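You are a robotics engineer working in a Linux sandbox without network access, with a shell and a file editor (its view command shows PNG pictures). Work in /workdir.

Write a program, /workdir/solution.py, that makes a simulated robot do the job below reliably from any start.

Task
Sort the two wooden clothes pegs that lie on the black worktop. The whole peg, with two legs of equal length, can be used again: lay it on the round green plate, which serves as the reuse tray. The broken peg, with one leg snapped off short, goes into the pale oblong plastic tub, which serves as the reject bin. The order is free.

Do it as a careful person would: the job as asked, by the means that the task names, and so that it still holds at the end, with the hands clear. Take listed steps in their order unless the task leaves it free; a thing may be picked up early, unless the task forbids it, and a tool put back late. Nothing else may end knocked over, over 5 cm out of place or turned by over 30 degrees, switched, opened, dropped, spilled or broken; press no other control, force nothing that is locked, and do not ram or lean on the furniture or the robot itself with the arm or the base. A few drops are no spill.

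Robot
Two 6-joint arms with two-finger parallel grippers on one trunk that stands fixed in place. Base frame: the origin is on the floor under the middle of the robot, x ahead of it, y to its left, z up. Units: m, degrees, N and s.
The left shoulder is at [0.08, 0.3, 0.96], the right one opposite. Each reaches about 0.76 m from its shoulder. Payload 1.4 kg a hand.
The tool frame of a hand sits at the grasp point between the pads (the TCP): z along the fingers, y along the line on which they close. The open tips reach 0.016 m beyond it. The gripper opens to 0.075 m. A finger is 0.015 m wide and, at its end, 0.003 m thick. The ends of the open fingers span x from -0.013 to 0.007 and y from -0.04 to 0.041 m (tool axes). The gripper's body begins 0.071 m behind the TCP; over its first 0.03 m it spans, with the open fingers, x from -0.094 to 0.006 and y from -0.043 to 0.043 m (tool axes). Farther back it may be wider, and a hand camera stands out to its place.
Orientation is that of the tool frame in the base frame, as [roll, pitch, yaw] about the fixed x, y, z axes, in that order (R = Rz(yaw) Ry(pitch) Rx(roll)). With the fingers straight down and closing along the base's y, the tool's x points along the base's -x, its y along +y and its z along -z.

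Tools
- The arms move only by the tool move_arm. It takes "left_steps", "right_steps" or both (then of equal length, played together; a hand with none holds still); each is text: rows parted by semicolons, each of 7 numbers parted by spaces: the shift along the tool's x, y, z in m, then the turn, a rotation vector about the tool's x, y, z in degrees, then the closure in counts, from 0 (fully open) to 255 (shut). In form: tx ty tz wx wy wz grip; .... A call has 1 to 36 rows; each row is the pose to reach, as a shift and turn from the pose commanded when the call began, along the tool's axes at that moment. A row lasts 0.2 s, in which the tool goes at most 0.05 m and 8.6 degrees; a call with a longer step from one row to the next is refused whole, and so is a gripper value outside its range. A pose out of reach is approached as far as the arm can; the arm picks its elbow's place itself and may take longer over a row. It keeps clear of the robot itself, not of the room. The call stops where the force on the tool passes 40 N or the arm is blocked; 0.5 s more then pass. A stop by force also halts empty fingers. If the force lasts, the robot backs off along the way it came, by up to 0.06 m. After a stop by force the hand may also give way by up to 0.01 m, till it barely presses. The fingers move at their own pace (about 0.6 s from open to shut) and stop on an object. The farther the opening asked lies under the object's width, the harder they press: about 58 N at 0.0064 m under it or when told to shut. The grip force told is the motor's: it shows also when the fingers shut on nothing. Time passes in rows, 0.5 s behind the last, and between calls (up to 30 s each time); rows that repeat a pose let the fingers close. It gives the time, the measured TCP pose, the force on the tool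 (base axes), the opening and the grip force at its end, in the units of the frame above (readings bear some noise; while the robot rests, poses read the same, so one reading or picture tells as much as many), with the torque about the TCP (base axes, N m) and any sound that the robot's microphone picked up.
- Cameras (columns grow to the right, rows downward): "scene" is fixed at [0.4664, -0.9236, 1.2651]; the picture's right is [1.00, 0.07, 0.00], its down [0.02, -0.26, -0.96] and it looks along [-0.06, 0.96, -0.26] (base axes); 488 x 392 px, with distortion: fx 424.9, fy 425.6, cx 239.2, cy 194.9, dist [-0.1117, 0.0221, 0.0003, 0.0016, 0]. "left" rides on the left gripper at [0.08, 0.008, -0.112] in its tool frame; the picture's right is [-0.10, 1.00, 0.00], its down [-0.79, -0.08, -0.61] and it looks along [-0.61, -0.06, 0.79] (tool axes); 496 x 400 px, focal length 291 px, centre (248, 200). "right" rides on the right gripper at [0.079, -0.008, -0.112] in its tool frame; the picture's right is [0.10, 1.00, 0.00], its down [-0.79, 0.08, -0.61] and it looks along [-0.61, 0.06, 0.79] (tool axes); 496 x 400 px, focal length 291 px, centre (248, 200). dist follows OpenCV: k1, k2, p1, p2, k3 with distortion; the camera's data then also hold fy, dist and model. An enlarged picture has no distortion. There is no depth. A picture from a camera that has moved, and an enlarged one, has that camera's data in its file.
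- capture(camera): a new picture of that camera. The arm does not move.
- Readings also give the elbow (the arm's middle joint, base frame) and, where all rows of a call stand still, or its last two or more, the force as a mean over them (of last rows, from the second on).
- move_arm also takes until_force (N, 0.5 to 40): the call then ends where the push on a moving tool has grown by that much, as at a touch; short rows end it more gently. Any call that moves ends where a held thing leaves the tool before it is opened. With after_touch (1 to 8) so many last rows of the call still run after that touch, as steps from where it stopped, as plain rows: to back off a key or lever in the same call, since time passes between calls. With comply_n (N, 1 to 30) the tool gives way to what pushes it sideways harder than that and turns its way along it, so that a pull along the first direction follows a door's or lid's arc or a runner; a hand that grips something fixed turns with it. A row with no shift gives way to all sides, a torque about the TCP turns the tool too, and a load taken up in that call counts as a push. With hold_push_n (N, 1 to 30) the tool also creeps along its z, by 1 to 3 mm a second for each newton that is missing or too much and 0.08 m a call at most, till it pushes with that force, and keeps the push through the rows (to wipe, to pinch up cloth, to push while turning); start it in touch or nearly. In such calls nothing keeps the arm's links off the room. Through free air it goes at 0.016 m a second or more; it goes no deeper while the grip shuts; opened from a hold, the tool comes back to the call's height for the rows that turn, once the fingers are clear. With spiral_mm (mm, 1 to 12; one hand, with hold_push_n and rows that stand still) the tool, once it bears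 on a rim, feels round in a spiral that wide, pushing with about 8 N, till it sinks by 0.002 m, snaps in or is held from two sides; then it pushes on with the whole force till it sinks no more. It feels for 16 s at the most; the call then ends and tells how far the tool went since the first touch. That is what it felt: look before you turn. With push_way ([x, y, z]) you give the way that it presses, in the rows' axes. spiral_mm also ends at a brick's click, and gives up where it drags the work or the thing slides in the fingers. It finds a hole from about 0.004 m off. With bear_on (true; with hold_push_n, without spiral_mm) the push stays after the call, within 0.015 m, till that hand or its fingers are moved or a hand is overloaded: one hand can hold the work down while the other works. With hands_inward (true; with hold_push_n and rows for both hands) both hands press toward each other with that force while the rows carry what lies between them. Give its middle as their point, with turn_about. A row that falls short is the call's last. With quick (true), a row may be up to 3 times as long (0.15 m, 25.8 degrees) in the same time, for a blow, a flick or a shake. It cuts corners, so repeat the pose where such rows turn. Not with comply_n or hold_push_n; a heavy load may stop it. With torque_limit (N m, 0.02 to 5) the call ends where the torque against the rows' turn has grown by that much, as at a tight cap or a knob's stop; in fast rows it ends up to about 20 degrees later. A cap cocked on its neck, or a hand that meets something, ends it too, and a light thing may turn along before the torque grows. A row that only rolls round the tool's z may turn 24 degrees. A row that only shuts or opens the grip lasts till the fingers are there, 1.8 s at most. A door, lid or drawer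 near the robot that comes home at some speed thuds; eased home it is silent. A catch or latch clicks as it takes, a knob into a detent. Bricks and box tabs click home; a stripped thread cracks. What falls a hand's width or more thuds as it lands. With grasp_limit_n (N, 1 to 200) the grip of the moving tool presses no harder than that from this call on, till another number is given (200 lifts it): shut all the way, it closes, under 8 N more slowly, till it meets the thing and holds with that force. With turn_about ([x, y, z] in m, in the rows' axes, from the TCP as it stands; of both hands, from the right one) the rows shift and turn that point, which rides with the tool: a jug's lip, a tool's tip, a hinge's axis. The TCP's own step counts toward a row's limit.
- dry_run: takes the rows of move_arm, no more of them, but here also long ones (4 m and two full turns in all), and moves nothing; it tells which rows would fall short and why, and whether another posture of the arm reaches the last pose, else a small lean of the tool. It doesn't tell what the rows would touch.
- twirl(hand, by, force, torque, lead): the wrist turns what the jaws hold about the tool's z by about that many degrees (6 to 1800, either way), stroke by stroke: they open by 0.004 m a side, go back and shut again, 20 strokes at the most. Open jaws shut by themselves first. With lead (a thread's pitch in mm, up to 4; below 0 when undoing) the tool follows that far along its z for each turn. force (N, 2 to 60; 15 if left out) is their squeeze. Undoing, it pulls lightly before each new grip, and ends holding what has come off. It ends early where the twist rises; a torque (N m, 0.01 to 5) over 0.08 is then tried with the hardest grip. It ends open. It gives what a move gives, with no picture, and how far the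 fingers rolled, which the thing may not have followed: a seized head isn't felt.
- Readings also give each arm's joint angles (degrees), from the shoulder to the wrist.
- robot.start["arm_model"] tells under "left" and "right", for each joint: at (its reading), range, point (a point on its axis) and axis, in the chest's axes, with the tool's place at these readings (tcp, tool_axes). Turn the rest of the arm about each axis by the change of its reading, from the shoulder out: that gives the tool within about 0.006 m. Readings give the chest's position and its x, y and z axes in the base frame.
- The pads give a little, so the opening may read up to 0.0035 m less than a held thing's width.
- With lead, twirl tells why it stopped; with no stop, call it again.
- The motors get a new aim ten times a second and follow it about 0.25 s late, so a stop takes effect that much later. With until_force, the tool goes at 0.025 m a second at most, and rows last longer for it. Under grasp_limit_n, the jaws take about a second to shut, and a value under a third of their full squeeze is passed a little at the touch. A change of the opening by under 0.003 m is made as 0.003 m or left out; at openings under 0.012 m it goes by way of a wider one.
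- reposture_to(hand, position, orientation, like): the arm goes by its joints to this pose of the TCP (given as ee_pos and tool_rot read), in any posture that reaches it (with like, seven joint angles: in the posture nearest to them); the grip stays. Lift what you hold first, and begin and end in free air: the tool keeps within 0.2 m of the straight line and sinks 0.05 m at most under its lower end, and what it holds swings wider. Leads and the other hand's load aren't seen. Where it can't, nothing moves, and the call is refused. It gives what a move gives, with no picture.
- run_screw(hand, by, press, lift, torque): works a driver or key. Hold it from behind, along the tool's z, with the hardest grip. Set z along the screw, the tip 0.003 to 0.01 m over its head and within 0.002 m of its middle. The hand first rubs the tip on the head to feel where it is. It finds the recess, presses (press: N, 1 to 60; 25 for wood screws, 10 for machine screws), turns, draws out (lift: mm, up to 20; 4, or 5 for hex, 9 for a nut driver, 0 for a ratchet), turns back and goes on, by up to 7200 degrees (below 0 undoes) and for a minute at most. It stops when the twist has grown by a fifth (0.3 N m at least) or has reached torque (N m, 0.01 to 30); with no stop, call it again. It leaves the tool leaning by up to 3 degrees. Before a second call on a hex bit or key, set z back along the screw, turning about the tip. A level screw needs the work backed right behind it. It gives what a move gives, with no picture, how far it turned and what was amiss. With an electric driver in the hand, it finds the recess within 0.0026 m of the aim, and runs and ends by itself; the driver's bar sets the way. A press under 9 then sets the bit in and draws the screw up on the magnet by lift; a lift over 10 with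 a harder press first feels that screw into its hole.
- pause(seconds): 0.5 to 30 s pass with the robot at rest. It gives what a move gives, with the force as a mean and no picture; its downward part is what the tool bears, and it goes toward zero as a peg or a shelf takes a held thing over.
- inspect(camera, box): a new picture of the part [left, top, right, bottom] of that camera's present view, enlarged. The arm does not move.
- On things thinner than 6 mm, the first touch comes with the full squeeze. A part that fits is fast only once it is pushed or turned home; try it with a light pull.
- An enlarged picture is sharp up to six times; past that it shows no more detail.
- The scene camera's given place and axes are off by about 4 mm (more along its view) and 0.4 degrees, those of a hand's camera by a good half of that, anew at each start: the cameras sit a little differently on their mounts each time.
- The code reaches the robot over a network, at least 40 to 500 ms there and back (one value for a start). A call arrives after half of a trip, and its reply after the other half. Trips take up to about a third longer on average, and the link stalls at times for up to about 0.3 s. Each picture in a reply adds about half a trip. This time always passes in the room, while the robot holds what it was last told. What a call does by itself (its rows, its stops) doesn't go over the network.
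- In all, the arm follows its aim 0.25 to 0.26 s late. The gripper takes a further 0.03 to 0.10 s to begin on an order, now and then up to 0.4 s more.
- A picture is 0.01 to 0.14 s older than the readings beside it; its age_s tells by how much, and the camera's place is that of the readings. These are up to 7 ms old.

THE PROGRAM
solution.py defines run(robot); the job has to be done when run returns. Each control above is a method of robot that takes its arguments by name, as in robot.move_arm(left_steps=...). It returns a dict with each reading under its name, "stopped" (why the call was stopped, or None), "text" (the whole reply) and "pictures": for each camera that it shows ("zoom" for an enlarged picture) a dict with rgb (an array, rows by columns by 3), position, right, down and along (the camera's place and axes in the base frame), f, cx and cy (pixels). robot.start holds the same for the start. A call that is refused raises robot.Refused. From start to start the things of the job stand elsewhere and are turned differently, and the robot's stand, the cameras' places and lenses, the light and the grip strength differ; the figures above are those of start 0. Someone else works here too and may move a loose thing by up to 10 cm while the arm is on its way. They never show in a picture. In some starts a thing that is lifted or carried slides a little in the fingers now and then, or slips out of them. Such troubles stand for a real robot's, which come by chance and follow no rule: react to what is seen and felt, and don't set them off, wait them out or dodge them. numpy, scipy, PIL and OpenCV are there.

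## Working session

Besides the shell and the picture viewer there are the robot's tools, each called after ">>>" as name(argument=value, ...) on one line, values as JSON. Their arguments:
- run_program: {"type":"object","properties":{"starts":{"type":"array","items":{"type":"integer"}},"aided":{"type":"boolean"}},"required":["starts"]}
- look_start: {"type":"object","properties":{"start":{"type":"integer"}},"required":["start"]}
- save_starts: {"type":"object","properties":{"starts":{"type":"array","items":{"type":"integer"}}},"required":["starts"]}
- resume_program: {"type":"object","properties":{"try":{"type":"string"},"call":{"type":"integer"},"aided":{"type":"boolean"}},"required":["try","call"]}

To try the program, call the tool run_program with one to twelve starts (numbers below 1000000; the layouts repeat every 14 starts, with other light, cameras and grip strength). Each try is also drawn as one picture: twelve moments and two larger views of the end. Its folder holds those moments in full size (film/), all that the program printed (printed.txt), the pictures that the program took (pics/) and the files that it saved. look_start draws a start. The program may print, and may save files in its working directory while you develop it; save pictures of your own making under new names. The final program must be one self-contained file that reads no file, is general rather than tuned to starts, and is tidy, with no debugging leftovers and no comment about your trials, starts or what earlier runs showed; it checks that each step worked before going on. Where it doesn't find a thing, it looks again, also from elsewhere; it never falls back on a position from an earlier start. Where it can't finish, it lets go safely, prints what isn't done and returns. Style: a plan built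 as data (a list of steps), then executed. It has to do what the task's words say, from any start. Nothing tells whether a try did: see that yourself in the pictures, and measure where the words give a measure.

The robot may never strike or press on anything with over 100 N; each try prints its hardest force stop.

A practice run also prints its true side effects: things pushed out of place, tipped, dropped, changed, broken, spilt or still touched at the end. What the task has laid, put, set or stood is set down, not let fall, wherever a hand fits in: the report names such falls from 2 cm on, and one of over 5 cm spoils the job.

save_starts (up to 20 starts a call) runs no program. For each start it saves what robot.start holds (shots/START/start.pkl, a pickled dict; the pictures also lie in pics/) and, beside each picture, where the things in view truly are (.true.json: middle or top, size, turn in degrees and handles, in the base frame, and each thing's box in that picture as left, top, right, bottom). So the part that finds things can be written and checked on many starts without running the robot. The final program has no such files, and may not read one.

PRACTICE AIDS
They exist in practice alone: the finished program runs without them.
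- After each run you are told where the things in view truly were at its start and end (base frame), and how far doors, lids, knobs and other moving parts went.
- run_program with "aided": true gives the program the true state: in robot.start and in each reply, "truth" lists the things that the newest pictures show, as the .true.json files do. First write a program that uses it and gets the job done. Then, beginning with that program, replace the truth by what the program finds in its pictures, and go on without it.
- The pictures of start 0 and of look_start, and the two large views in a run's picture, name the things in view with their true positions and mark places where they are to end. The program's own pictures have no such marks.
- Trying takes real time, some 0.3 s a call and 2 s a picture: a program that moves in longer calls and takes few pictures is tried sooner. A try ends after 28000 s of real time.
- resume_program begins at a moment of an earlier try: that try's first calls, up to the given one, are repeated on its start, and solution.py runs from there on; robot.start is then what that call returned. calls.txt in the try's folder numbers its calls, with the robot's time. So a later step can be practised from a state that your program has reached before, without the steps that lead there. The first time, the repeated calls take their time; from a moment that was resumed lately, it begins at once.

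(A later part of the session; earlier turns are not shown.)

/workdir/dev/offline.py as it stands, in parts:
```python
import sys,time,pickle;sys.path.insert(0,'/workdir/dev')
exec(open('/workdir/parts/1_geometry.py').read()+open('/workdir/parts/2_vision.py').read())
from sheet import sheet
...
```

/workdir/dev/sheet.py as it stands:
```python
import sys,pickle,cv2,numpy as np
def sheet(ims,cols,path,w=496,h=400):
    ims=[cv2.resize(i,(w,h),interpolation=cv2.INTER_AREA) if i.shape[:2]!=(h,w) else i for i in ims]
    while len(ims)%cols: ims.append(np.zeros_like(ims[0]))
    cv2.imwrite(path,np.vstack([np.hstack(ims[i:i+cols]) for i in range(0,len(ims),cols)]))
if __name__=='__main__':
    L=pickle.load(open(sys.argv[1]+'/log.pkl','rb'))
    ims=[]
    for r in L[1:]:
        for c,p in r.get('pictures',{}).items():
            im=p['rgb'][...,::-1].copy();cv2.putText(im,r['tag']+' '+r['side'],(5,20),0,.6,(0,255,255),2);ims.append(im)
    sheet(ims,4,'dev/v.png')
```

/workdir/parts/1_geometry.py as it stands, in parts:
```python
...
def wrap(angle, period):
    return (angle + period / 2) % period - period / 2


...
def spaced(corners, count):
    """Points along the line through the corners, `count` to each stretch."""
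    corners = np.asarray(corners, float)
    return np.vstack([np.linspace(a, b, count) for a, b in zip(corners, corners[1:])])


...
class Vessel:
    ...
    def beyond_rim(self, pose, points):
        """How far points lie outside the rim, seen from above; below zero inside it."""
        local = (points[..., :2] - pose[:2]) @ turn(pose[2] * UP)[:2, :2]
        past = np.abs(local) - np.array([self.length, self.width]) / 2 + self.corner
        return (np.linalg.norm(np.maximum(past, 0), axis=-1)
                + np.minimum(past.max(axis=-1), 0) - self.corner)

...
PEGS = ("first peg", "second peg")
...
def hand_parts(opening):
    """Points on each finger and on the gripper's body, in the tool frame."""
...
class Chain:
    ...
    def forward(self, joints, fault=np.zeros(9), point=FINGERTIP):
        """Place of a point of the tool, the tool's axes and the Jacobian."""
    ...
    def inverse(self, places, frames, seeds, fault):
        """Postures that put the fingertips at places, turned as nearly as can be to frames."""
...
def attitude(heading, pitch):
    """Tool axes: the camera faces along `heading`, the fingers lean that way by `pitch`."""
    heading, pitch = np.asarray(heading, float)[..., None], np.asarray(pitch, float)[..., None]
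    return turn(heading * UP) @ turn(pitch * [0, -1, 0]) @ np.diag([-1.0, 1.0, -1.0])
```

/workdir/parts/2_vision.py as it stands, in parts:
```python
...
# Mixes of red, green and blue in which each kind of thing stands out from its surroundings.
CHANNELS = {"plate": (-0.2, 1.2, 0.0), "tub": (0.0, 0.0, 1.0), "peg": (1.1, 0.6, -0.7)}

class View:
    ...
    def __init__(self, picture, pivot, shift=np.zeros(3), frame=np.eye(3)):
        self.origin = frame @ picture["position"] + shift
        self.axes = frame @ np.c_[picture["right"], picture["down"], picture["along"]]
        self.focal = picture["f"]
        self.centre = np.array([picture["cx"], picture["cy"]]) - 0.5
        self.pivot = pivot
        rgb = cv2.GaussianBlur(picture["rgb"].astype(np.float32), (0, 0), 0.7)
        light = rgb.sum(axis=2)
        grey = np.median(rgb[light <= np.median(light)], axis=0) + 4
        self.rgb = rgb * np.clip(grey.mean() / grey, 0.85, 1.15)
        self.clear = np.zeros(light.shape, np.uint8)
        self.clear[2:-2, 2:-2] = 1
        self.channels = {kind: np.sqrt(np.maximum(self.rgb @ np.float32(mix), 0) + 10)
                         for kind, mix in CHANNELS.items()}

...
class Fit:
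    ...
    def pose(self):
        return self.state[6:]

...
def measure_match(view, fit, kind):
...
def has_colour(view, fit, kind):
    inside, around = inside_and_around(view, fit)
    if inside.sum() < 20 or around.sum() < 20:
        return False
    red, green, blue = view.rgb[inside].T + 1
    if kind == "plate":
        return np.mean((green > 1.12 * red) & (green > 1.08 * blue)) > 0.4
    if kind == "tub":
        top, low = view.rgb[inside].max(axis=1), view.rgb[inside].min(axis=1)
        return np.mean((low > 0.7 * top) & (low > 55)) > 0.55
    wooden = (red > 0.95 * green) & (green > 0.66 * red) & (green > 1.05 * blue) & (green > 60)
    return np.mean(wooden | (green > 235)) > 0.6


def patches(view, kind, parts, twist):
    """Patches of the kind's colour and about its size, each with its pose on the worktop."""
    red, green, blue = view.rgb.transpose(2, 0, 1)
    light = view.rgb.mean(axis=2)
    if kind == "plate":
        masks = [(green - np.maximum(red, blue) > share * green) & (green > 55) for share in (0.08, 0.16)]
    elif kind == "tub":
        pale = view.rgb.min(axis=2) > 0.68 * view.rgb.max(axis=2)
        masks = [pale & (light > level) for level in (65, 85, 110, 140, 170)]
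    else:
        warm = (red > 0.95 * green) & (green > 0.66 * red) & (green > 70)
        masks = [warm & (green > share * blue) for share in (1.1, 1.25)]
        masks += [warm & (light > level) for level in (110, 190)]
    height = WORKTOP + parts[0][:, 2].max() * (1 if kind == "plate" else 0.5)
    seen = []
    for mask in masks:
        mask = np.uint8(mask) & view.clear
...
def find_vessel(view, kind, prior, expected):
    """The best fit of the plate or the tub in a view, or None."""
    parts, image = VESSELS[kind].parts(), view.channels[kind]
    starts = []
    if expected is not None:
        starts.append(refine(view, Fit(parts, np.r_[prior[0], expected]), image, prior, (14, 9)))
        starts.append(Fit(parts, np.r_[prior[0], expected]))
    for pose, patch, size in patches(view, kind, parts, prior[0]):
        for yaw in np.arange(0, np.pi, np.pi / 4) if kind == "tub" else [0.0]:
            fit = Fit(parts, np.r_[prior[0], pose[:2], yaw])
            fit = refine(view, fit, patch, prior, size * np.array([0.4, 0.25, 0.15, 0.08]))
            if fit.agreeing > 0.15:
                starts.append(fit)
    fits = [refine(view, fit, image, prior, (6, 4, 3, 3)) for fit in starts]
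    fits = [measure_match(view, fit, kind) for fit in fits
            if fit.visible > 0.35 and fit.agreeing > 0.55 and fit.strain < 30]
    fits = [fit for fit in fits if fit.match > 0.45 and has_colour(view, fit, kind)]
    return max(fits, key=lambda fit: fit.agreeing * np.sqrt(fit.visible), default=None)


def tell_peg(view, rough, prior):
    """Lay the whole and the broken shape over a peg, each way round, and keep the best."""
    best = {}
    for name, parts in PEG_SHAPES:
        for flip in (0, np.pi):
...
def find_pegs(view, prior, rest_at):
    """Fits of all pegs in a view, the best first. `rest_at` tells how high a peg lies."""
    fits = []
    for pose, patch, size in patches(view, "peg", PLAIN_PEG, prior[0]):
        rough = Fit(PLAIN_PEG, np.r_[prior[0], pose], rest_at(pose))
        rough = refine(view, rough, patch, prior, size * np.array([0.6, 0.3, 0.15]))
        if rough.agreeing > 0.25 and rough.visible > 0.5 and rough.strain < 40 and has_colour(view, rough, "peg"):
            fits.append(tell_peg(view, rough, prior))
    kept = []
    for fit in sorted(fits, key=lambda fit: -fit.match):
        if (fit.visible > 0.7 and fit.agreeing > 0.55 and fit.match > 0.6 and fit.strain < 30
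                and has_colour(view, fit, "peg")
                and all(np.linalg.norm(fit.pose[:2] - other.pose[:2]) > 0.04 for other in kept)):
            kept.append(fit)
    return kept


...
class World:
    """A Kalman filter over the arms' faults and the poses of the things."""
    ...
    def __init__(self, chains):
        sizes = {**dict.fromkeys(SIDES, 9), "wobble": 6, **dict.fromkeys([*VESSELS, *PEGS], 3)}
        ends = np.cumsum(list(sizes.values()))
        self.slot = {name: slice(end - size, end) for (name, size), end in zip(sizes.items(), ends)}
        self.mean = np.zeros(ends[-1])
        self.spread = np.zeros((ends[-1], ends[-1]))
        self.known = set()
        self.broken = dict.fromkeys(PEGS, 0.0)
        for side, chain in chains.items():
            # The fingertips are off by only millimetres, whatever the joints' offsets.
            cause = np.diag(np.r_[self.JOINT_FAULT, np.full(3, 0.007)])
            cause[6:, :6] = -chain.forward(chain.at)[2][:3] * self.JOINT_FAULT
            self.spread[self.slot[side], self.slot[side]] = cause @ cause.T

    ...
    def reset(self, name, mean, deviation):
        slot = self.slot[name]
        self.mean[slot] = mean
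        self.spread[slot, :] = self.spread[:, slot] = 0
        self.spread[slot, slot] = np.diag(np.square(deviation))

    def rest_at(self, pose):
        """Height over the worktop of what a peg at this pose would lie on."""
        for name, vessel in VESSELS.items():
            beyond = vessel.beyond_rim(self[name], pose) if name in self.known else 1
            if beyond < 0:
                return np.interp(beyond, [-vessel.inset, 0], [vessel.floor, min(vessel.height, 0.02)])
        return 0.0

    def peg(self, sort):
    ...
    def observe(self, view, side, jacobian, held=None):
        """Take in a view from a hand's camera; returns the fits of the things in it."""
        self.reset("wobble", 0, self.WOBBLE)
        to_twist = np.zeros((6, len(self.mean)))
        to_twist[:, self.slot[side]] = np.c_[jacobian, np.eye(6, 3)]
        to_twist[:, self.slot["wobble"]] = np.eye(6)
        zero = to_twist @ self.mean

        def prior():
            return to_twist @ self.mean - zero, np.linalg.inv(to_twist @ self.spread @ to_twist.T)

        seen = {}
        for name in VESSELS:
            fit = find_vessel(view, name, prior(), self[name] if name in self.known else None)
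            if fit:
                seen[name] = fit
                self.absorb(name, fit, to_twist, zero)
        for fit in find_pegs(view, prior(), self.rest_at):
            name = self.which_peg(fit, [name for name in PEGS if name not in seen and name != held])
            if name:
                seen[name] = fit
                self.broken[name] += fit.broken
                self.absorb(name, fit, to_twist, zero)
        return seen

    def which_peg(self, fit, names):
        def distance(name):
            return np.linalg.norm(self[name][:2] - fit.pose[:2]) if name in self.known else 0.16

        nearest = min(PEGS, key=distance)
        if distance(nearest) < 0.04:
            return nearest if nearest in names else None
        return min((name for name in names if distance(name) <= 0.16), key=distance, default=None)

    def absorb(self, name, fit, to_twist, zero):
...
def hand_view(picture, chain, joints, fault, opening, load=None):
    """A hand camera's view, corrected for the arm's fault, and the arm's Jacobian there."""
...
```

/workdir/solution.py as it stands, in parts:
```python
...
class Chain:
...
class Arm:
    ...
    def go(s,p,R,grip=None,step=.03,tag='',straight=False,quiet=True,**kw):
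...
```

```bash
cd /workdir; python3 - <<'EOF'
p='parts/2_vision.py';s=open(p).read()
s=s.replace('"peg": (1.1, 0.6, -0.7)}','"peg": (1.0, 0.3, -0.3)}')
s=s.replace('''        rgb = cv2.GaussianBlur(picture["rgb"].astype(np.float32), (0, 0), 0.7)
        light = rgb.sum(axis=2)
        grey = np.median(rgb[light <= np.median(light)], axis=0) + 4
        self.rgb = rgb * np.clip(grey.mean() / grey, 0.85, 1.15)
        self.clear = np.zeros(light.shape, np.uint8)
''','''        self.rgb = cv2.GaussianBlur(picture["rgb"].astype(np.float32), (0, 0), 0.7)
        self.light = self.rgb.mean(axis=2)
        self.dark = np.percentile(self.light, 25)  # about the worktop's shade
        self.clear = np.zeros(self.light.shape, np.uint8)
''')
s=s.replace('''    wooden = (red > 0.95 * green) & (green > 0.66 * red) & (green > 1.05 * blue) & (green > 60)
    return np.mean(wooden | (green > 235)) > 0.6
''','''    wooden = (red > 0.95 * green) & (green > 0.66 * red) & (green > 1.05 * blue)
    return np.mean(wooden | (green > 235)) > 0.6 and np.percentile(red, 75) > min(3.2 * view.dark, 200)
''')
s=s.replace('''    light = view.rgb.mean(axis=2)
    if kind == "plate":''','''    if kind == "plate":''')
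s=s.replace('(light > level)','(view.light > level)')
s=s.replace('fit.match > 0.45 and has_colour','fit.match > 0.65 and has_colour').replace('fit.match > 0.6 and fit.strain','fit.match > 0.72 and fit.strain')
s=s.replace('''        self.broken = dict.fromkeys(PEGS, 0.0)
''','''        self.broken = dict.fromkeys(PEGS, 0.0)  # evidence, summed over all views
        self.likeness = dict.fromkeys(PEGS, 0.0)  # best match with a peg's shape
''')
s=s.replace('''                self.broken[name] += fit.broken
''','''                self.broken[name] += fit.broken
                self.likeness[name] = max(self.likeness[name], fit.match)
''')
s=s.replace('''    def which_peg(self, fit, names):
        def distance(name):
            return np.linalg.norm(self[name][:2] - fit.pose[:2]) if name in self.known else 0.16

        nearest = min(PEGS, key=distance)
        if distance(nearest) < 0.04:
            return nearest if nearest in names else None
        return min((name for name in names if distance(name) <= 0.16), key=distance, default=None)
''','''    def forget(self, name):
        self.known.discard(name)
        if name in PEGS:
            self.likeness[name] = 0.0

    def which_peg(self, fit, names):
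        """Which of the named pegs a fit shows: a near one, a missing one or a doubtful one."""
        def distance(name):
            return np.linalg.norm(self[name][:2] - fit.pose[:2])

        near = [name for name in names if distance(name) < 0.04
                or distance(name) < 0.16 and fit.match > self.likeness[name] - 0.12]
        if near:
            return min(near, key=distance)
        weakest = min(names, key=self.likeness.get, default=None)
        if weakest and fit.match > self.likeness[weakest] + 0.05:
            self.forget(weakest)
            self.broken[weakest] = 0.0
            return weakest
        return None
''')
open(p,'w').write(s)
EOF
export OMP_NUM_THREADS=1 OPENBLAS_NUM_THREADS=1; python3 dev/offline.py runs/003_start7 runs/003_start1 runs/003_start0 | sed -E 's/ (pl|tu)\([^)]*\)//g'
```

```text
runs/003_start7
l s1 0.5s whf(-3,5,2|100 99 91 s0 b-0.05)
l s2 0.7s whf(-3,2,1|100 97 92 s0 b-0.07) brs(4,6,-0|100 98 84 s0 b0.07)
l dest 0.5s
l near 0.4s whf(-1,2,1|100 71 90 s1 b-0.09)
l hover 0.3s whf(-2,1,0|100 80 90 s1 b-0.33)
l zoom 0.2s whf(-3,-0,0|100 100 92 s1 b-1.07)
r s1 0.4s brs(-6,4,-1|100 100 94 s0 b0.17)
r s2 0.6s whf(-6,-8,-1|100 66 91 s0 b-0.02)
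r dest 0.6s whf(-5,-7,-0|93 66 93 s0 b-0.03)
r near 0.3s brs(-5,3,-1|100 100 95 s0 b0.28)
r hover 0.2s brs(-3,4,-0|100 93 91 s0 b0.40)
r zoom 0.1s brs(-3,4,-0|100 92 91 s0 b1.47)
runs/003_start1
l s1 0.5s whf(4,-4,-2|100 100 92 s1 b-0.04)
l s2 0.4s whf(6,-3,-1|100 100 91 s0 b-0.03) brs(0,0,-1|100 92 87 s0 b0.04)
l dest 0.5s
l near 0.6s whf(8,1,-0|100 85 90 s1 b-0.06)
l hover 0.4s whf(5,0,0|100 96 89 s1 b-0.22)
l zoom 0.2s whf(4,0,1|100 100 89 s0 b-0.76)
r s1 0.5s brs(4,7,-1|100 100 91 s0 b0.07)
r s2 0.6s brs(4,6,-0|100 99 93 s0 b0.12) whf(1,-2,0|100 58 92 s0 b-0.03)
r dest 0.3s
r near 0.4s brs(3,5,-0|100 99 95 s0 b0.21)
r hover 0.3s brs(3,5,-0|100 97 93 s0 b0.39)
r zoom 0.1s brs(3,4,-0|100 93 92 s0 b1.44)
runs/003_start0
l s1 0.7s whf(-11,-12,-2|100 96 90 s0 b-0.05)
l s2 0.5s whf(-9,-8,-1|100 100 92 s0 b-0.05) brs(161,-205,-85|100 78 80 s0 b0.00)
l dest 0.6s brs(190,-186,-83|100 80 79 s0 b-0.00)
l near 0.5s whf(3,-4,0|100 91 93 s1 b-0.12)
l hover 0.3s whf(2,-3,0|100 67 89 s0 b-0.26)
l zoom 0.2s whf(2,-3,0|100 100 90 s1 b-0.91)
r s1 0.4s brs(-4,6,-1|100 99 93 s0 b0.10)
r s2 0.6s whf(-2,-3,-1|100 67 93 s0 b-0.04)
r dest 0.4s brs(-5,5,-0|100 98 94 s0 b0.16)
r near 0.3s brs(-3,5,-0|100 97 94 s0 b0.21)
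r hover 0.2s brs(-1,5,-0|100 97 94 s0 b0.49)
r zoom 0.1s brs(-1,4,-0|100 94 94 s0 b1.99)
```

```bash
cd /workdir; cat > parts/3_motion.py <<'EOF'
# ---------------------------------------------------------------- motion

GRASP_OPENINGS = (0.04, 0.028)
RELEASE_OPENING = 0.027
GRIP_FORCE = 35
HELD_OPENING = (0.005, 0.02)


class Setback(Exception):
    """A step did not work out."""


@dataclass
class Approach:
    """A way down onto a surface: the posture above it and the posture that touches it."""
    above: np.ndarray
    down: np.ndarray
    opening: float
    cost: float


def squared_excess(value, scale):
    return (np.maximum(value, 0) / scale) ** 2


class Arm:
    """One arm. Places are those of the fingertips, corrected by what the cameras have shown."""

    def __init__(self, robot, side, chain, world):
        self.robot, self.side, self.chain, self.world = robot, side, chain, world
        self.note(robot.start)
        self.aim = self.joints  # the posture that is commanded
        self.grip = self.opening  # the opening that is commanded
        self.held = None  # name of the peg in the fingers
        self.load = None  # points on that peg, in the tool frame

    def note(self, reply):
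        self.joints = np.radians(reply[f"{self.side}_joint angles"])[self.chain.real]
        self.opening = reply[f"{self.side}_opening"]

    def pose(self, postures=None):
        return self.chain.forward(self.joints if postures is None else postures, self.world[self.side])[:2]

    def solve(self, places, frames, seeds):
        return self.chain.inverse(places, frames, seeds, self.world[self.side])

    def bearing(self, place):
        """The heading from the shoulder to a place."""
        return np.arctan2(*(place[:2] - self.chain.points[0, :2])[::-1])

    def posture(self, place, heading, pitch):
        return self.solve(place, attitude([heading], [pitch]), self.chain.at)[0]

    def points(self, postures, tool_points):
        tips, frames = self.pose(postures)
        return (tool_points - FINGERTIP) @ frames.transpose(0, 2, 1) + tips[:, None]

    def clearance(self, postures, opening, load=None, ignore=()):
        """The least gap from the hand to a vessel's wall, or from its body to the worktop."""
        *fingers, body = hand_parts(opening)
        bulk = self.points(postures, np.vstack([body, CAMERA_BODY]))
        slim = self.points(postures, np.vstack(fingers + ([] if load is None else [load])))
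        gaps = [bulk[..., 2].min(axis=1) - WORKTOP]
        for name, vessel in VESSELS.items():
            if name in self.world.known:
                gaps.append(vessel.gap(self.world[name], bulk).min(axis=1))
                if name not in ignore:
                    gaps.append(vessel.gap(self.world[name], slim).min(axis=1))
        return np.min(gaps, axis=0)

    def look(self):
        picture = self.robot.capture(camera=self.side)["pictures"][self.side]
        view, jacobian = hand_view(picture, self.chain, self.joints, self.world[self.side],
                                   self.opening, self.load)
        return self.world.observe(view, self.side, jacobian, self.held)

    # ---- running paths

    def send(self, postures, **options):
        start, start_frame, _ = self.chain.forward(self.aim, point=np.zeros(3))
        places, frames, _ = self.chain.forward(postures, point=np.zeros(3))
        steps = np.c_[(places - start) @ start_frame,
                      Rotation.from_matrix(start_frame.T @ frames).as_rotvec(degrees=True)]
        counts = int(np.clip(round(255 * (1 - self.grip / FULL_OPENING)), 0, 255))
        rows = "; ".join(" ".join(f"{value:.5f}" for value in step) + f" {counts}" for step in steps)
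        reply = self.robot.move_arm(**{f"{self.side}_steps": rows}, **options)
        self.note(reply)
        trouble = reply["stopped"] or ("out of reach" in reply["text"] and "a pose was out of reach")
        self.aim = self.joints if trouble else postures[-1]
        if self.held:
            self.world.reset(self.held, np.r_[self.pose()[0][:2], 0], World.UNKNOWN)
            if self.opening < HELD_OPENING[0] or "left the" in str(trouble):
                self.held = self.load = None
                raise Setback("the peg slipped out of the fingers")
        if trouble:
            raise Setback(f"the {self.side} arm stopped: {trouble}")

    def follow(self, path, pace=1.0):
        """Run through postures, easing in and out."""
        path = np.vstack([self.aim, path])
        places, frames, _ = self.chain.forward(path, point=np.zeros(3))
        turns = Rotation.from_matrix(frames[1:] @ frames[:-1].transpose(0, 2, 1)).magnitude()
        rows = np.max([np.linalg.norm(np.diff(places, axis=0), axis=1) / 0.04, turns / np.radians(7),
                       np.abs(np.diff(path, axis=0)).max(axis=1) / np.radians(10)], axis=0) / pace
        clock = np.r_[0, np.cumsum(rows + 1e-9)]
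        share = np.linspace(0, 1, int(1.5 * clock[-1]) + 3)[1:]
        times = clock[-1] * np.r_[share ** 2 * (3 - 2 * share), 1]
        postures = np.column_stack([np.interp(times, clock, joint) for joint in path.T])
        for chunk in np.array_split(postures, (len(postures) + 35) // 36):
            self.send(chunk)

    def set_grip(self, opening, **options):
        self.grip = opening
        self.send(np.tile(self.aim, (3, 1)), **options)

    def route(self, goal, corners, progress):
        """Postures that take the fingertips through corners while the hand turns toward goal."""
        seeds = self.aim + spaced(np.c_[progress], 8) * (goal - self.aim)
        return self.solve(spaced(corners, 8), self.pose(seeds)[1], seeds)

    def slide(self, goal, shift=np.zeros(3), pace=0.5):
        """Go straight to the fingertips' place in the goal posture, plus shift."""
        self.follow(self.route(goal, [self.pose(self.aim)[0], self.pose(goal)[0] + shift], [0, 1]), pace)

    def travel(self, goal):
        """Go to a posture by the lowest way that clears the plate and the tub."""
        (start, end), _ = self.pose(np.array([self.aim, goal]))
        opening = max(self.grip, self.opening)
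        wanted = min(0.018, self.clearance(np.array([self.aim, goal]), opening, self.load).min() - 0.002)
        tried = []
        for rise, ramp in [(0, 0.45), (0, 0.2), (0, 0), (0.025, 0.2), (0.025, 0), (0.05, 0), (0.08, 0)]:
            progress = np.array([0, ramp, 1 - ramp, 1])
            corners = start + progress[:, None] * (end - start)
            corners[1:3, 2] = max(start[2], end[2]) + rise
            path = self.route(goal, corners, progress)
            tried.append((self.clearance(path, opening, self.load).min(), path))
            if tried[-1][0] >= wanted:
                break
        self.follow(max(tried, key=lambda option: option[0])[1], 0.6 if self.held else 1.0)

    def lower(self, approach, height):
        """Come down to `height` over the touching posture in short moves, making up for the
        arm's lag. Returns the sideways shift that does so."""
        start, end = self.pose(self.aim)[0], self.pose(approach.down)[0] + height * UP
        count = int(np.linalg.norm(end - start) / 0.025) + 1
        shift = np.zeros(3)
        for posture in [self.aim + (approach.down - self.aim) * step / count for step in range(1, count + 1)]:
            start = start + (end - start) / count
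            count -= 1
            self.slide(posture, start + shift - self.pose(posture)[0])
            lag = start - self.pose()[0]
            if lag[2] < -0.016:
                raise Setback("something is in the way under the hand")
            shift[:2] = np.clip(shift[:2] + 0.7 * lag[:2], -0.01, 0.01)
        return shift

    def touch(self, approach, shift):
        """Sink in small steps till the hand stops following. Returns how high it has stopped."""
        surface = self.pose(approach.down)[0][2]
        for depth in (0.006, 0.011, 0.016, 0.021, 0.026):
            before = self.pose()[0][2]
            self.slide(approach.down, shift - depth * UP, pace=0.25)
            if before - self.pose()[0][2] < 0.0015:
                self.slide(approach.down, shift - (depth - 0.004) * UP)
                return self.pose()[0][2] - surface
        raise Setback("no surface was felt")

    # ---- choosing postures

    def plan_grasp(self, peg, vessel):
        """The best way onto a peg, or None. The hand leans as it will have to at the vessel,
        so that the peg is level when it is laid down."""
        pose, goal = self.world[peg], np.r_[self.world[vessel][:2], WORKTOP + 0.005]
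        holder = self.world.holder(pose)
        place = np.r_[pose[:2], WORKTOP + self.world.rest_at(pose)]
        at_vessel = self.pose(self.posture(goal, self.bearing(goal), np.radians(10)))[1]
        lean = min(np.arccos(-at_vessel[2, 2]) + np.radians(3), np.radians(32))

        flip, skew, pitch = (grid.ravel() for grid in np.meshgrid(
            [0, np.pi], np.radians([0, 10, -10, 22, -22, 35, -35]), np.radians([-8, 0, 8, 15, 22, 30, 38])))
        down = self.solve(place, attitude(pose[2] + flip + skew, pitch),
                          self.posture(place, self.bearing(place), lean))
        tips, frames = self.pose(down)
        rise = 0.085 * UP if holder == "tub" else 0.02 * UP - 0.03 * frames[:, :, 2]
        above = self.solve(place + rise, frames, down)
        closing = frames[:, :, 1]
        roll = np.abs(np.arcsin(closing[:, 2]))
        skew = np.abs(wrap(np.arctan2(closing[:, 1], closing[:, 0]) - pose[2] + np.pi / 2, np.pi))
        pitch = np.arctan2(-frames[:, 2, 0], -frames[:, 2, 2])
        swing = np.abs(wrap(np.arctan2(-closing[:, 0], closing[:, 1]) - self.bearing(place), 2 * np.pi))
        cost = ((np.degrees(roll) / 4) ** 2 + (np.degrees(skew) / 12) ** 2
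                + (np.degrees(pitch - lean) / 14) ** 2 + (np.degrees(swing) / 70) ** 2
                + self.effort(above, down, place + rise, place))
        cost[(roll > np.radians(22)) | (skew > np.radians(45))] = np.inf
        options = []
        for extra, opening in enumerate(GRASP_OPENINGS):
            gap = np.min([self.clearance(above + share * (down - above), opening, ignore=[holder] * (holder == "plate"))
                          for share in (0, 0.5, 1)], axis=0)
            tight = squared_excess(PEG_WIDTH + 0.025 * np.tan(skew) + 0.014 - opening, 0.003)
            total = np.where(gap > 0.003, cost + 2 * extra + tight + squared_excess(0.018 - gap, 0.004), np.inf)
            best = np.argmin(total)
            options.append(Approach(above[best], down[best], opening, total[best]))
        best = min(options, key=lambda option: option.cost)
        return best if np.isfinite(best.cost) else None

    def plan_laying(self, name, load):
        """The best way to lay a peg, held as `load`, in the middle of a vessel, or None."""
        vessel = VESSELS[name]
        middle = np.r_[self.world[name][:2], WORKTOP + vessel.floor]
        bearing = self.bearing(middle)
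        swing, pitch, short = (grid.ravel() for grid in np.meshgrid(
            np.radians(np.arange(-70, 71, 10)), np.radians(np.arange(0, 49, 8)),
            [0, 0.008 if name == "tub" else 0.02]))
        centres = middle - short[:, None] * [np.cos(bearing), np.sin(bearing), 0]
        frames = attitude(bearing + swing, pitch)
        down = self.posture(middle, bearing, np.radians(20))
        lowest = np.vstack([load, FINGERTIP + [0.004, 0, 0]]) - FINGERTIP
        for _ in range(2):
            places = centres - frames @ (load.mean(axis=0) - FINGERTIP)
            places[:, 2] = middle[2] - (frames[:, 2] @ lowest.T).min(axis=1)
            down = self.solve(places, frames, down)
            frames = self.pose(down)[1]
        raised = places + (vessel.height - vessel.floor + 0.022) * UP
        above = self.solve(raised, frames, down)
        fall = self.points(down, load)[..., 2].mean(axis=1) - middle[2] - PEG_HEIGHT / 2
        gap = np.min([self.clearance(above + share * (down - above), RELEASE_OPENING, load, [name] * (name == "plate"))
                      for share in (0, 0.35, 0.7, 1)], axis=0)
        cost = ((fall / 0.004) ** 2 + squared_excess(0.02 - gap, 0.004) + (np.degrees(swing) / 40) ** 2
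                + (np.degrees(np.arcsin(frames[:, 2, 1])) / 10) ** 2 + 1.5 * (short > 0)
                + self.effort(above, down, raised, places))
        cost[(gap < 0.003) | (fall > 0.03)] = np.inf
        best = np.argmin(cost)
        return Approach(above[best], down[best], RELEASE_OPENING, cost[best]) if np.isfinite(cost[best]) else None

    def effort(self, above, down, above_places, down_places):
        """The cost of having to turn the hand on the way down; infinite if out of reach."""
        (high, high_frames), (low, low_frames) = self.pose(above), self.pose(down)
        miss = np.maximum(np.linalg.norm(high - above_places, axis=1), np.linalg.norm(low - down_places, axis=1))
        turned = Rotation.from_matrix(high_frames @ low_frames.transpose(0, 2, 1)).magnitude()
        return np.where(miss < 0.004, (np.degrees(turned) / 12) ** 2, np.inf)

    def peg_in_fingers(self, posture, pose=None):
        """Points on a peg that is taken in this posture, in the tool frame."""
        tip, frame = self.pose(posture)
        along = np.cross(frame[:, 1], UP)
        along /= np.linalg.norm(along)
        offset = 0.0 if pose is None else np.clip((pose[:2] - tip[:2]) @ along[:2], -0.02, 0.02)
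        return np.array([FINGERTIP + (along * (offset + length) + UP * height) @ frame + [0, width, 0]
                         for length in np.linspace(-0.5, 0.5, 9) * PEG_LENGTH
                         for width in (-PEG_WIDTH / 2, PEG_WIDTH / 2) for height in (0, PEG_HEIGHT)])


EOF
cat > parts/4_job.py <<'EOF'
# ---------------------------------------------------------------- the job

DESTINATIONS = {"whole": "plate", "broken": "tub"}
MAX_SETBACKS = 7  # for each peg

# Where the left hand looks from: fingertips, heading and pitch. The right one mirrors it.
REST = ((0.25, 0.31, 1.11), -3, 27)
LOOKOUTS = [((0.26, 0.16, 1.11), -15, 27), REST, ((0.31, 0.20, 1.03), -20, 8), ((0.26, 0.42, 1.09), 12, 24),
            ((0.42, 0.10, 1.05), -20, 24), ((0.44, 0.32, 1.05), -10, 24), ((0.33, 0.36, 1.03), 10, 8)]


class Job:
    """The steps that a plan is made of. Each checks its result and raises Setback if it is bad."""

    def __init__(self, robot):
        chains = {side: Chain(robot.start, side) for side in SIDES}
        self.world = World(chains)
        self.arms = [Arm(robot, side, chains[side], self.world) for side in SIDES]
        self.arm = self.arms[0]  # the one at work
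        self.source = None  # the way down to where the held peg was taken
        self.way = None  # the way down that the working hand is on
        self.sorted = {}  # sort -> name of the peg that has been seen in its vessel

    # ---- helpers

    def go_to_lookout(self, arm, lookout):
        (x, y, z), heading, pitch = lookout
        sign = SIDES[arm.side]
        arm.grip = 0.0
        arm.travel(arm.posture(np.array([x, sign * y, z]), np.radians(sign * heading), np.radians(pitch)))

    def rest(self, arm):
        if np.linalg.norm(arm.pose()[0] - np.multiply(REST[0], [1, SIDES[arm.side], 1])) > 0.04:
            self.go_to_lookout(arm, REST)

    def search(self, names):
        """Look from one place after another, with the free hands, till all are seen afresh."""
        missing = set(names)
        side = np.mean([self.world[name][1] for name in names])
        arms = sorted((arm for arm in self.arms if not arm.held), key=lambda arm: -SIDES[arm.side] * side)
        crowded = len(arms) < len(self.arms)
        for lookouts in ([REST, LOOKOUTS[0]], LOOKOUTS[2:4] if crowded else LOOKOUTS[2:]):
            for arm in arms:
                for lookout in lookouts:
                    if missing:
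                        self.go_to_lookout(arm, lookout)
                        missing -= set(arm.look())
                self.rest(arm)
        for name in missing:
            self.world.forget(name)
        return not missing

    def has_moved(self, name, pose, limit):
        now = self.world[name]
        return np.linalg.norm(now[:2] - pose[:2]) > limit or (
            name != "plate" and abs(wrap(now[2] - pose[2], np.pi)) > np.radians(12))

    def come_up(self):
        if self.way:
            self.arm.slide(self.way.above)
            self.way = None

    def let_go(self):
        self.arm.held = self.arm.load = None
        self.arm.set_grip(RELEASE_OPENING)
        self.come_up()

    # ---- steps

    def survey(self):
        """Raise the hands, and look over the worktop with each."""
        for arm in self.arms:
            height = arm.pose()[0][2]
            if height < WORKTOP + 0.08:
                arm.slide(arm.aim, np.array([-0.015, 0, WORKTOP + 0.08 - height]), pace=0.7)
        for arm in self.arms:
            for lookout in (LOOKOUTS[0], REST):
                self.go_to_lookout(arm, lookout)
                arm.look()

    def find(self, sort):
        """Make sure that the peg and its vessel are known."""
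        missing = {*PEGS, *VESSELS} - self.world.known - set(self.sorted.values())
        if missing:
            self.search(missing)
        for name in (self.peg(sort), DESTINATIONS[sort]):
            if name not in self.world.known:
                raise Setback(f"the {name if name in VESSELS else sort + ' peg'} was not found")

    def peg(self, sort):
        return self.world.peg(sort)

    def pick(self, sort):
        """Take the peg with the arm that best reaches both it and its vessel."""
        peg, vessel = self.peg(sort), DESTINATIONS[sort]
        costs = {}
        for arm in self.arms:
            grasp = arm.plan_grasp(peg, vessel)
            laying = grasp and arm.plan_laying(vessel, arm.peg_in_fingers(grasp.down))
            if laying:
                costs[arm] = grasp.cost + laying.cost
        if not costs:
            self.search([peg, vessel])
            raise Setback(f"no arm reaches both the {sort} peg and the {vessel}")
        arm = self.arm = min(costs, key=costs.get)
        for other in self.arms:
            if other is not arm:
                self.rest(other)

        grasp = self.hover(sort, peg, vessel)
        pose, self.way = self.world[peg], grasp
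        shift = arm.lower(grasp, 0.014)
        if peg not in arm.look() and not self.world.holder(pose) or self.has_moved(peg, pose, 0.008):
            raise Setback(f"the {sort} peg is not between the fingers")
        if arm.touch(grasp, shift) > 0.009:
            raise Setback("the fingers came down on something")
        arm.set_grip(0.0, grasp_limit_n=GRIP_FORCE)
        if not HELD_OPENING[0] < arm.opening < HELD_OPENING[1]:
            arm.set_grip(grasp.opening)
            raise Setback(f"the fingers did not close on the {sort} peg")
        arm.held, arm.load = peg, arm.peg_in_fingers(arm.joints, self.world[peg])
        self.source = grasp
        if self.world.holder(pose) != "tub":
            self.way = Approach(arm.solve(arm.pose(grasp.down)[0] + 0.025 * UP, arm.pose([grasp.down])[1],
                                          grasp.down)[0], grasp.down, grasp.opening, grasp.cost)
        self.come_up()

    def hover(self, sort, peg, vessel):
        """Bring the open fingers over the peg, following it if it has been moved."""
        arm = self.arm
        for _ in range(4):
            pose, grasp = self.world[peg], arm.plan_grasp(peg, vessel)
            if not grasp:
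                raise Setback(f"the {sort} peg is out of reach")
            arm.grip = grasp.opening
            arm.travel(grasp.above)
            if peg not in arm.look():
                self.search([peg])
                raise Setback(f"the {sort} peg is not where it was seen")
            if self.peg(sort) != peg:
                raise Setback(f"seen from close by, this is not the {sort} peg")
            refined = arm.plan_grasp(peg, vessel)
            if refined and not self.has_moved(peg, pose, 0.012) and np.abs(refined.above - grasp.above).max() < 0.3:
                arm.grip = refined.opening
                return refined
        raise Setback(f"the {sort} peg does not stay in one place")

    def carry(self, sort):
        """Bring the peg to just short of its vessel, from where all of that is in view."""
        arm, vessel = self.arm, DESTINATIONS[sort]
        for _ in range(5):
            pose, laying = self.world[vessel], arm.plan_laying(vessel, arm.load)
            if not laying:
                raise Setback(f"the {vessel} is out of reach")
            tip, frame = arm.pose(laying.above)
            back = frame[:, 0] * [1, 1, 0] / np.linalg.norm(frame[:2, 0])
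            arm.travel(arm.solve(tip + 0.055 * back, frame[None], laying.above)[0])
            if vessel not in arm.look():
                if not self.search([vessel]):
                    raise Setback(f"the {vessel} was not found")
            elif not self.has_moved(vessel, pose, 0.025):
                return
        raise Setback(f"the {vessel} could not be seen from close by")

    def lay(self, sort):
        """Set the peg down on the vessel's floor, and let go."""
        arm, vessel = self.arm, DESTINATIONS[sort]
        for _ in range(4):
            pose, laying = self.world[vessel], arm.plan_laying(vessel, arm.load)
            if not laying:
                raise Setback(f"the {vessel} is out of reach")
            arm.travel(laying.above)
            if vessel in arm.look() and not self.has_moved(vessel, pose, 0.012):
                self.way = arm.plan_laying(vessel, arm.load) or laying
                if np.abs(self.way.above - laying.above).max() > 0.15:
                    arm.travel(self.way.above)
                height = arm.touch(self.way, arm.lower(self.way, 0.012))
                if height < 0.015 and vessel in arm.look() and not self.has_moved(vessel, pose, 0.018):
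                    self.let_go()
                    return
                self.come_up()
            self.carry(sort)
        raise Setback(f"the {sort} peg could not be set down in the {vessel}")

    def confirm(self, sort):
        """See that the peg lies in its vessel."""
        arm, peg, vessel = self.arm, self.peg(sort), DESTINATIONS[sort]
        arm.grip = 0.06
        arm.slide(arm.aim, 0.015 * UP)
        if (peg in arm.look() or self.search([peg])) and self.world.holder(self.world[peg]) == vessel:
            self.sorted[sort] = peg
        else:
            raise Setback(f"the {sort} peg was not seen in the {vessel}")

    def recover(self, sort):
        """After a setback: put a held peg back, get the hand clear and look for the peg again."""
        arm = self.arm
        self.come_up()
        if arm.held:
            arm.travel(self.source.above)
            self.way = self.source
            arm.touch(self.source, arm.lower(self.source, 0.012))
            self.let_go()
        self.search([self.peg(sort)])

    def withdraw(self):
        """Take both hands away from the things."""
        self.come_up()
        for arm in self.arms:
            self.rest(arm)


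def sorting_steps(sort):
    return [(action, sort) for action in ("find", "pick", "carry", "lay", "confirm")]


def run(robot):
    job = Job(robot)
    plan = [("survey",), *sorting_steps("whole"), *sorting_steps("broken"), ("withdraw",)]
    setbacks = dict.fromkeys(DESTINATIONS, 0)
    while plan:
        action, *subject = plan.pop(0)
        try:
            getattr(job, action)(*subject)
        except (Setback, robot.Refused) as trouble:
            print(f"{action}: {trouble}")
            for sort in subject:
                setbacks[sort] += 1
                rest = [step for step in plan if sort not in step]
                again = [("recover", sort)] * (setbacks[sort] <= MAX_SETBACKS + 1)
                plan = again + sorting_steps(sort) * (setbacks[sort] <= MAX_SETBACKS) + rest
    for sort, vessel in DESTINATIONS.items():
        print(f"The {sort} peg is in the {vessel}." if sort in job.sorted
              else f"Not done: the {sort} peg is not known to be in the {vessel}.")
EOF
python3 - <<'EOF'
p='/workdir/parts/2_vision.py';s=open(p).read()
s=s.replace('''    def rest_at(self, pose):
        """Height over the worktop of what a peg at this pose would lie on."""
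        for name, vessel in VESSELS.items():
            beyond = vessel.beyond_rim(self[name], pose) if name in self.known else 1
            if beyond < 0:
                return np.interp(beyond, [-vessel.inset, 0], [vessel.floor, min(vessel.height, 0.02)])
        return 0.0
''','''    def holder(self, pose):
        """The vessel that a peg at this pose lies in, or None."""
        return next((name for name, vessel in VESSELS.items()
                     if name in self.known and vessel.beyond_rim(self[name], pose) < 0), None)

    def rest_at(self, pose):
        """Height over the worktop of what a peg at this pose lies on."""
        name = self.holder(pose)
        if name is None:
            return 0.0
        vessel = VESSELS[name]
        return np.interp(vessel.beyond_rim(self[name], pose), [-vessel.inset, 0], [vessel.floor, 0.02])
''')
s=s.replace('''    fits = [measure_match(view, fit, kind) for fit in fits
            if fit.visible > 0.35 and fit.agreeing > 0.55 and fit.strain < 30]
    fits = [fit for fit in fits if fit.match > 0.65 and has_colour(view, fit, kind)]
''','''    fits = [measure_match(view, fit, kind) for fit in fits
            if fit.visible > 0.15 and fit.agreeing > 0.5 and fit.strain < 30]

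    def convincing(fit):
        if expected is not None and np.linalg.norm(fit.pose[:2] - expected[:2]) < 0.01:
            return fit.match > 0.4
        return fit.visible > 0.35 and fit.agreeing > 0.6 and fit.match > 0.7

    fits = [fit for fit in fits if convincing(fit) and has_colour(view, fit, kind)]
''')
s=s.replace('fit.visible > 0.7 and fit.agreeing > 0.55','fit.visible > 0.7 and fit.agreeing > 0.45')
open(p,'w').write(s)
EOF
cat > dev/wrapper.py <<'EOF'


# ===== development logging (not part of the final program) =====
import pickle as _pk, traceback as _tb
_run = run
class _Spy:
    def __init__(s, r): s.r=r; s.log=[r.start]; s.start=r.start; s.Refused=r.Refused; s.t=0
    def __getattr__(s, n):
        def call(**k):
            rep=getattr(s.r,n)(**k); s.t=rep.get('time',s.t)
            s.log.append({**rep,'call':n,'args':k}); return rep
        return call
def run(robot):
    spy=_Spy(robot); notes=[]
    def note(*a): notes.append('%3d %5.1f '%(len(spy.log)-1,spy.t)+' '.join(str(x) for x in a))
    def wrapm(cls,name,after):
        f=getattr(cls,name)
        def g(self,*a,**k):
            try: r=f(self,*a,**k)
            except Exception as e: note('!!',name,repr(e)); raise
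            after(self,r,*a,**k); return r
        setattr(cls,name,g)
    def looked(arm,seen,*a,**k):
        spy.log[-1].update(side=arm.side,joints=arm.joints,opening=arm.opening,load=arm.load,held=arm.held,world=_before[0],tag=str(len(spy.log)-1))
        note('look',arm.side[0],np.round(arm.pose()[0],3),*['%s(%.3f,%.3f,%.0f|%.0f %.0f %.0f s%.0f%s)'%(n[:2],*arm.world[n][:2],np.degrees(arm.world[n][2]),f.visible*100,f.agreeing*100,f.match*100,f.strain,' b%.2f'%f.broken if n in PEGS else '') for n,f in seen.items()])
    _before=[None]; _look=Arm.look
    def look(arm,*a,**k):
        _before[0]=_pk.dumps({k:v for k,v in arm.world.__dict__.items()}); return _look(arm,*a,**k)
    Arm.look=look
    wrapm(Arm,'look',looked)
    def touched(arm,h,ap,sh):
        t,f=arm.pose();note('touch h=%.1f'%(h*1000),'xy err',np.round((t-arm.pose(ap.down)[0])[:2]*1000,1),'pitch %.0f roll %.0f head %.0f'%(np.degrees(np.arctan2(-f[2,0],-f[2,2])),np.degrees(np.arcsin(f[2,1])),np.degrees(np.arctan2(-f[0,1],f[1,1]))),'cost %.1f'%ap.cost,'F',spy.log[-2].get(arm.side+'_ft_force'))
    wrapm(Arm,'touch',touched)
    wrapm(Arm,'set_grip',lambda arm,r,o,**k:note('grip',o,'->',arm.opening))
    for n in ('survey','find','pick','carry','lay','confirm','recover','withdraw'):
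        wrapm(Job,n,lambda j,r,*a,n=n:note('done',n,*a,j.arm.side))
    try: _run(spy)
    finally:
        _pk.dump(spy.log,open('log.pkl','wb')); open('notes.txt','w').write('\n'.join(notes)+'\n')
EOF
cat > dev/build.sh <<'EOF'
cd /workdir; cat parts/[1-4]_*.py > solution.py; [ "$1" = clean ] || cat dev/wrapper.py >> solution.py
EOF
sh dev/build.sh; cat > dev/plantest.py <<'EOF'
import pickle,json,time,types
exec(''.join(open(f'/workdir/parts/{n}.py').read() for n in('1_geometry','2_vision','3_motion','4_job')))
N={'side plate':'plate','empty food tub':'tub','wooden clothes peg':'first peg','broken clothes peg':'second peg'}
def layout(i):
    T={}
    for j in(i,i+14):
        for c in('scene','left','right'):
            try:
                for t in json.load(open(f'/workdir/shots/{j}/pics/000_{c}.true.json'))['things']:
                    if t['name'] in N: T[N[t['name']]]=np.r_[(t.get('centre') or t['top'])[:2],np.radians(t['yaw'])]
            except FileNotFoundError: pass
    return T
def ang(arm,q):
    f=arm.pose(q)[1];return 'h%4.0f p%3.0f r%3.0f'%(np.degrees(np.arctan2(-f[0,1],f[1,1])),np.degrees(np.arctan2(-f[2,0],-f[2,2])),np.degrees(np.arcsin(f[2,1])))
def mkjob(i,T):
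    job=Job(types.SimpleNamespace(start=pickle.load(open(f'/workdir/shots/{i}/start.pkl','rb'))))
    for k,v in T.items(): job.world.reset(k,v,[.001]*3);job.world.known.add(k)
    return job
if __name__=='__main__':
  for i in range(14):
    T=layout(i);job=mkjob(i,T)
    if len(T)<4: print(i,'missing',T.keys());continue
    for peg,v in(('first peg','plate'),('second peg','tub')):
        res=[]
        for arm in job.arms:
            t0=time.process_time();g=arm.plan_grasp(peg,v);l=g and arm.plan_laying(v,arm.peg_in_fingers(g.down))
            if l: res.append((g.cost+l.cost,'%2d %5s %s grasp c%4.1f %s (up %s) yaw%4.0f o%.0f | lay c%4.1f %s (up %s) gap %.0f %.1fs'%(i,v,arm.side[0],g.cost,ang(arm,g.down),ang(arm,g.above),np.degrees(T[peg][2]),g.opening*1e3,l.cost,ang(arm,l.down),ang(arm,l.above),arm.clearance(l.down[None],.027,arm.peg_in_fingers(g.down))[0]*1e3,time.process_time()-t0)))
        print(min(res)[1] if res else (i,v,'NONE'),len(res))
EOF
export OMP_NUM_THREADS=1 OPENBLAS_NUM_THREADS=1; python3 dev/plantest.py
```

```text
 0 plate l grasp c 0.0 h -18 p 30 r -0 (up h -18 p 30 r -0) yaw 162 o40 | lay c 0.3 h -38 p 32 r  0 (up h -38 p 34 r -0) gap 13 0.3s 2
 0   tub r grasp c 0.0 h -17 p 15 r -0 (up h -17 p 15 r  0) yaw -17 o40 | lay c 3.4 h  79 p 16 r -0 (up h  79 p 16 r -0) gap 18 0.2s 1
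 1 plate l grasp c 0.1 h -36 p 30 r  0 (up h -36 p 30 r  0) yaw 144 o40 | lay c 0.3 h -27 p 32 r -0 (up h -27 p 32 r -0) gap 13 0.3s 2
 1   tub r grasp c 0.2 h -20 p 15 r  0 (up h -20 p 15 r  0) yaw -20 o40 | lay c 0.8 h  31 p 16 r -0 (up h  31 p 22 r -2) gap 18 0.3s 1
 2 plate l grasp c 0.9 h  80 p 15 r -0 (up h  80 p 15 r -0) yaw  80 o40 | lay c 0.1 h -15 p 16 r  0 (up h -15 p 16 r  0) gap 12 0.2s 1
 2   tub r grasp c 1.4 h -59 p 30 r  0 (up h -58 p 30 r  3) yaw 121 o40 | lay c 5.3 h  -2 p 32 r -0 (up h  -1 p 39 r  2) gap 12 0.3s 1
 3 plate l grasp c 1.8 h -86 p 15 r  2 (up h -85 p 16 r  7) yaw  94 o40 | lay c 0.1 h -31 p 16 r -0 (up h -31 p 16 r -0) gap 12 0.3s 1
 3   tub r grasp c 0.2 h  -7 p 15 r  0 (up h  -7 p 15 r  0) yaw  -7 o40 | lay c 0.7 h  -2 p 16 r  0 (up h  -2 p 21 r  1) gap 17 0.3s 1
 4 plate r grasp c 0.7 h 100 p 15 r -0 (up h 100 p 17 r -3) yaw 100 o40 | lay c 0.1 h  22 p 16 r  0 (up h  22 p 17 r  0) gap 12 0.3s 2
 4   tub r grasp c 0.4 h  26 p 15 r -0 (up h  26 p 17 r -2) yaw-154 o40 | lay c 0.9 h -22 p 16 r  0 (up h -22 p 16 r  0) gap 17 0.2s 1
 5 plate l grasp c 0.3 h  19 p 22 r -0 (up h  19 p 22 r -0) yaw  19 o40 | lay c 0.2 h -30 p 24 r  0 (up h -30 p 24 r -0) gap 13 0.3s 2
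 5   tub r grasp c 2.3 h -84 p 22 r  0 (up h -84 p 22 r  0) yaw  96 o40 | lay c 6.7 h  41 p 16 r -0 (up h  41 p 17 r -1) gap 12 0.2s 1
 6 plate l grasp c 1.1 h -90 p 15 r  0 (up h -90 p 15 r  0) yaw -90 o40 | lay c 0.1 h -34 p 16 r  0 (up h -34 p 16 r  0) gap 12 0.2s 2
 6   tub r grasp c 1.6 h -79 p 15 r  0 (up h -79 p 15 r  0) yaw 101 o40 | lay c 6.9 h  42 p 16 r -0 (up h  42 p 16 r -0) gap 10 0.2s 1
 7 plate l grasp c 0.1 h   9 p 15 r -0 (up h   9 p 15 r -0) yaw-171 o40 | lay c 0.1 h -25 p 16 r -0 (up h -25 p 16 r -0) gap 12 0.3s 2
 7   tub r grasp c 1.2 h -76 p 15 r  0 (up h -76 p 15 r  0) yaw -76 o40 | lay c 2.8 h  81 p 16 r -0 (up h  81 p 17 r -1) gap 17 0.2s 2
 8 plate l grasp c 0.2 h  17 p 15 r -0 (up h  17 p 15 r -0) yaw  17 o40 | lay c 0.1 h -37 p 16 r  0 (up h -37 p 19 r  0) gap 12 0.3s 1
 8   tub r grasp c 0.7 h  52 p 22 r -0 (up h  52 p 22 r -0) yaw-128 o40 | lay c 3.3 h -38 p 16 r  0 (up h -38 p 18 r  3) gap 16 0.3s 1
 9 plate l grasp c 1.7 h-108 p 30 r  0 (up h-106 p 30 r  4) yaw  72 o40 | lay c 0.3 h -37 p 32 r -0 (up h -37 p 32 r  0) gap 13 0.2s 2
 9   tub r grasp c 1.4 h -61 p 22 r  0 (up h -61 p 22 r  0) yaw -61 o40 | lay c 1.0 h  -7 p 24 r -0 (up h  -7 p 24 r  0) gap 17 0.2s 1
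10 plate l grasp c 0.1 h -43 p 30 r  0 (up h -43 p 30 r  0) yaw 137 o40 | lay c 0.3 h -40 p 32 r  0 (up h -40 p 33 r -0) gap 13 0.3s 2
10   tub r grasp c 0.9 h -53 p 15 r  0 (up h -53 p 15 r  0) yaw -53 o40 | lay c 2.1 h  45 p 16 r -0 (up h  44 p 17 r -1) gap 17 0.2s 1
11 plate l grasp c 1.2 h  58 p 22 r -0 (up h  58 p 22 r -0) yaw-122 o40 | lay c 0.2 h -33 p 24 r -0 (up h -33 p 25 r  0) gap 13 0.2s 2
11   tub r grasp c 0.1 h  -5 p 30 r -0 (up h  -5 p 30 r  0) yaw 175 o40 | lay c11.0 h   8 p 24 r  0 (up h   8 p 32 r  0) gap 7 0.3s 1
12 plate l grasp c 0.1 h   2 p 15 r -0 (up h   2 p 15 r -0) yaw   2 o40 | lay c 0.2 h -32 p 16 r  0 (up h -32 p 19 r  0) gap 12 0.3s 2
12   tub r grasp c 0.2 h -16 p 15 r  0 (up h -16 p 15 r  0) yaw -16 o40 | lay c 1.1 h -16 p 16 r  0 (up h -16 p 18 r  1) gap 18 0.3s 1
13 plate l grasp c 0.6 h -75 p 22 r  0 (up h -75 p 22 r  0) yaw -75 o40 | lay c 0.2 h -11 p 24 r -0 (up h -11 p 24 r  0) gap 13 0.2s 2
13   tub r grasp c 0.4 h  77 p 15 r -0 (up h  77 p 15 r -0) yaw-103 o40 | lay c 1.4 h -18 p 16 r  0 (up h -17 p 21 r  3) gap 17 0.3s 1
```

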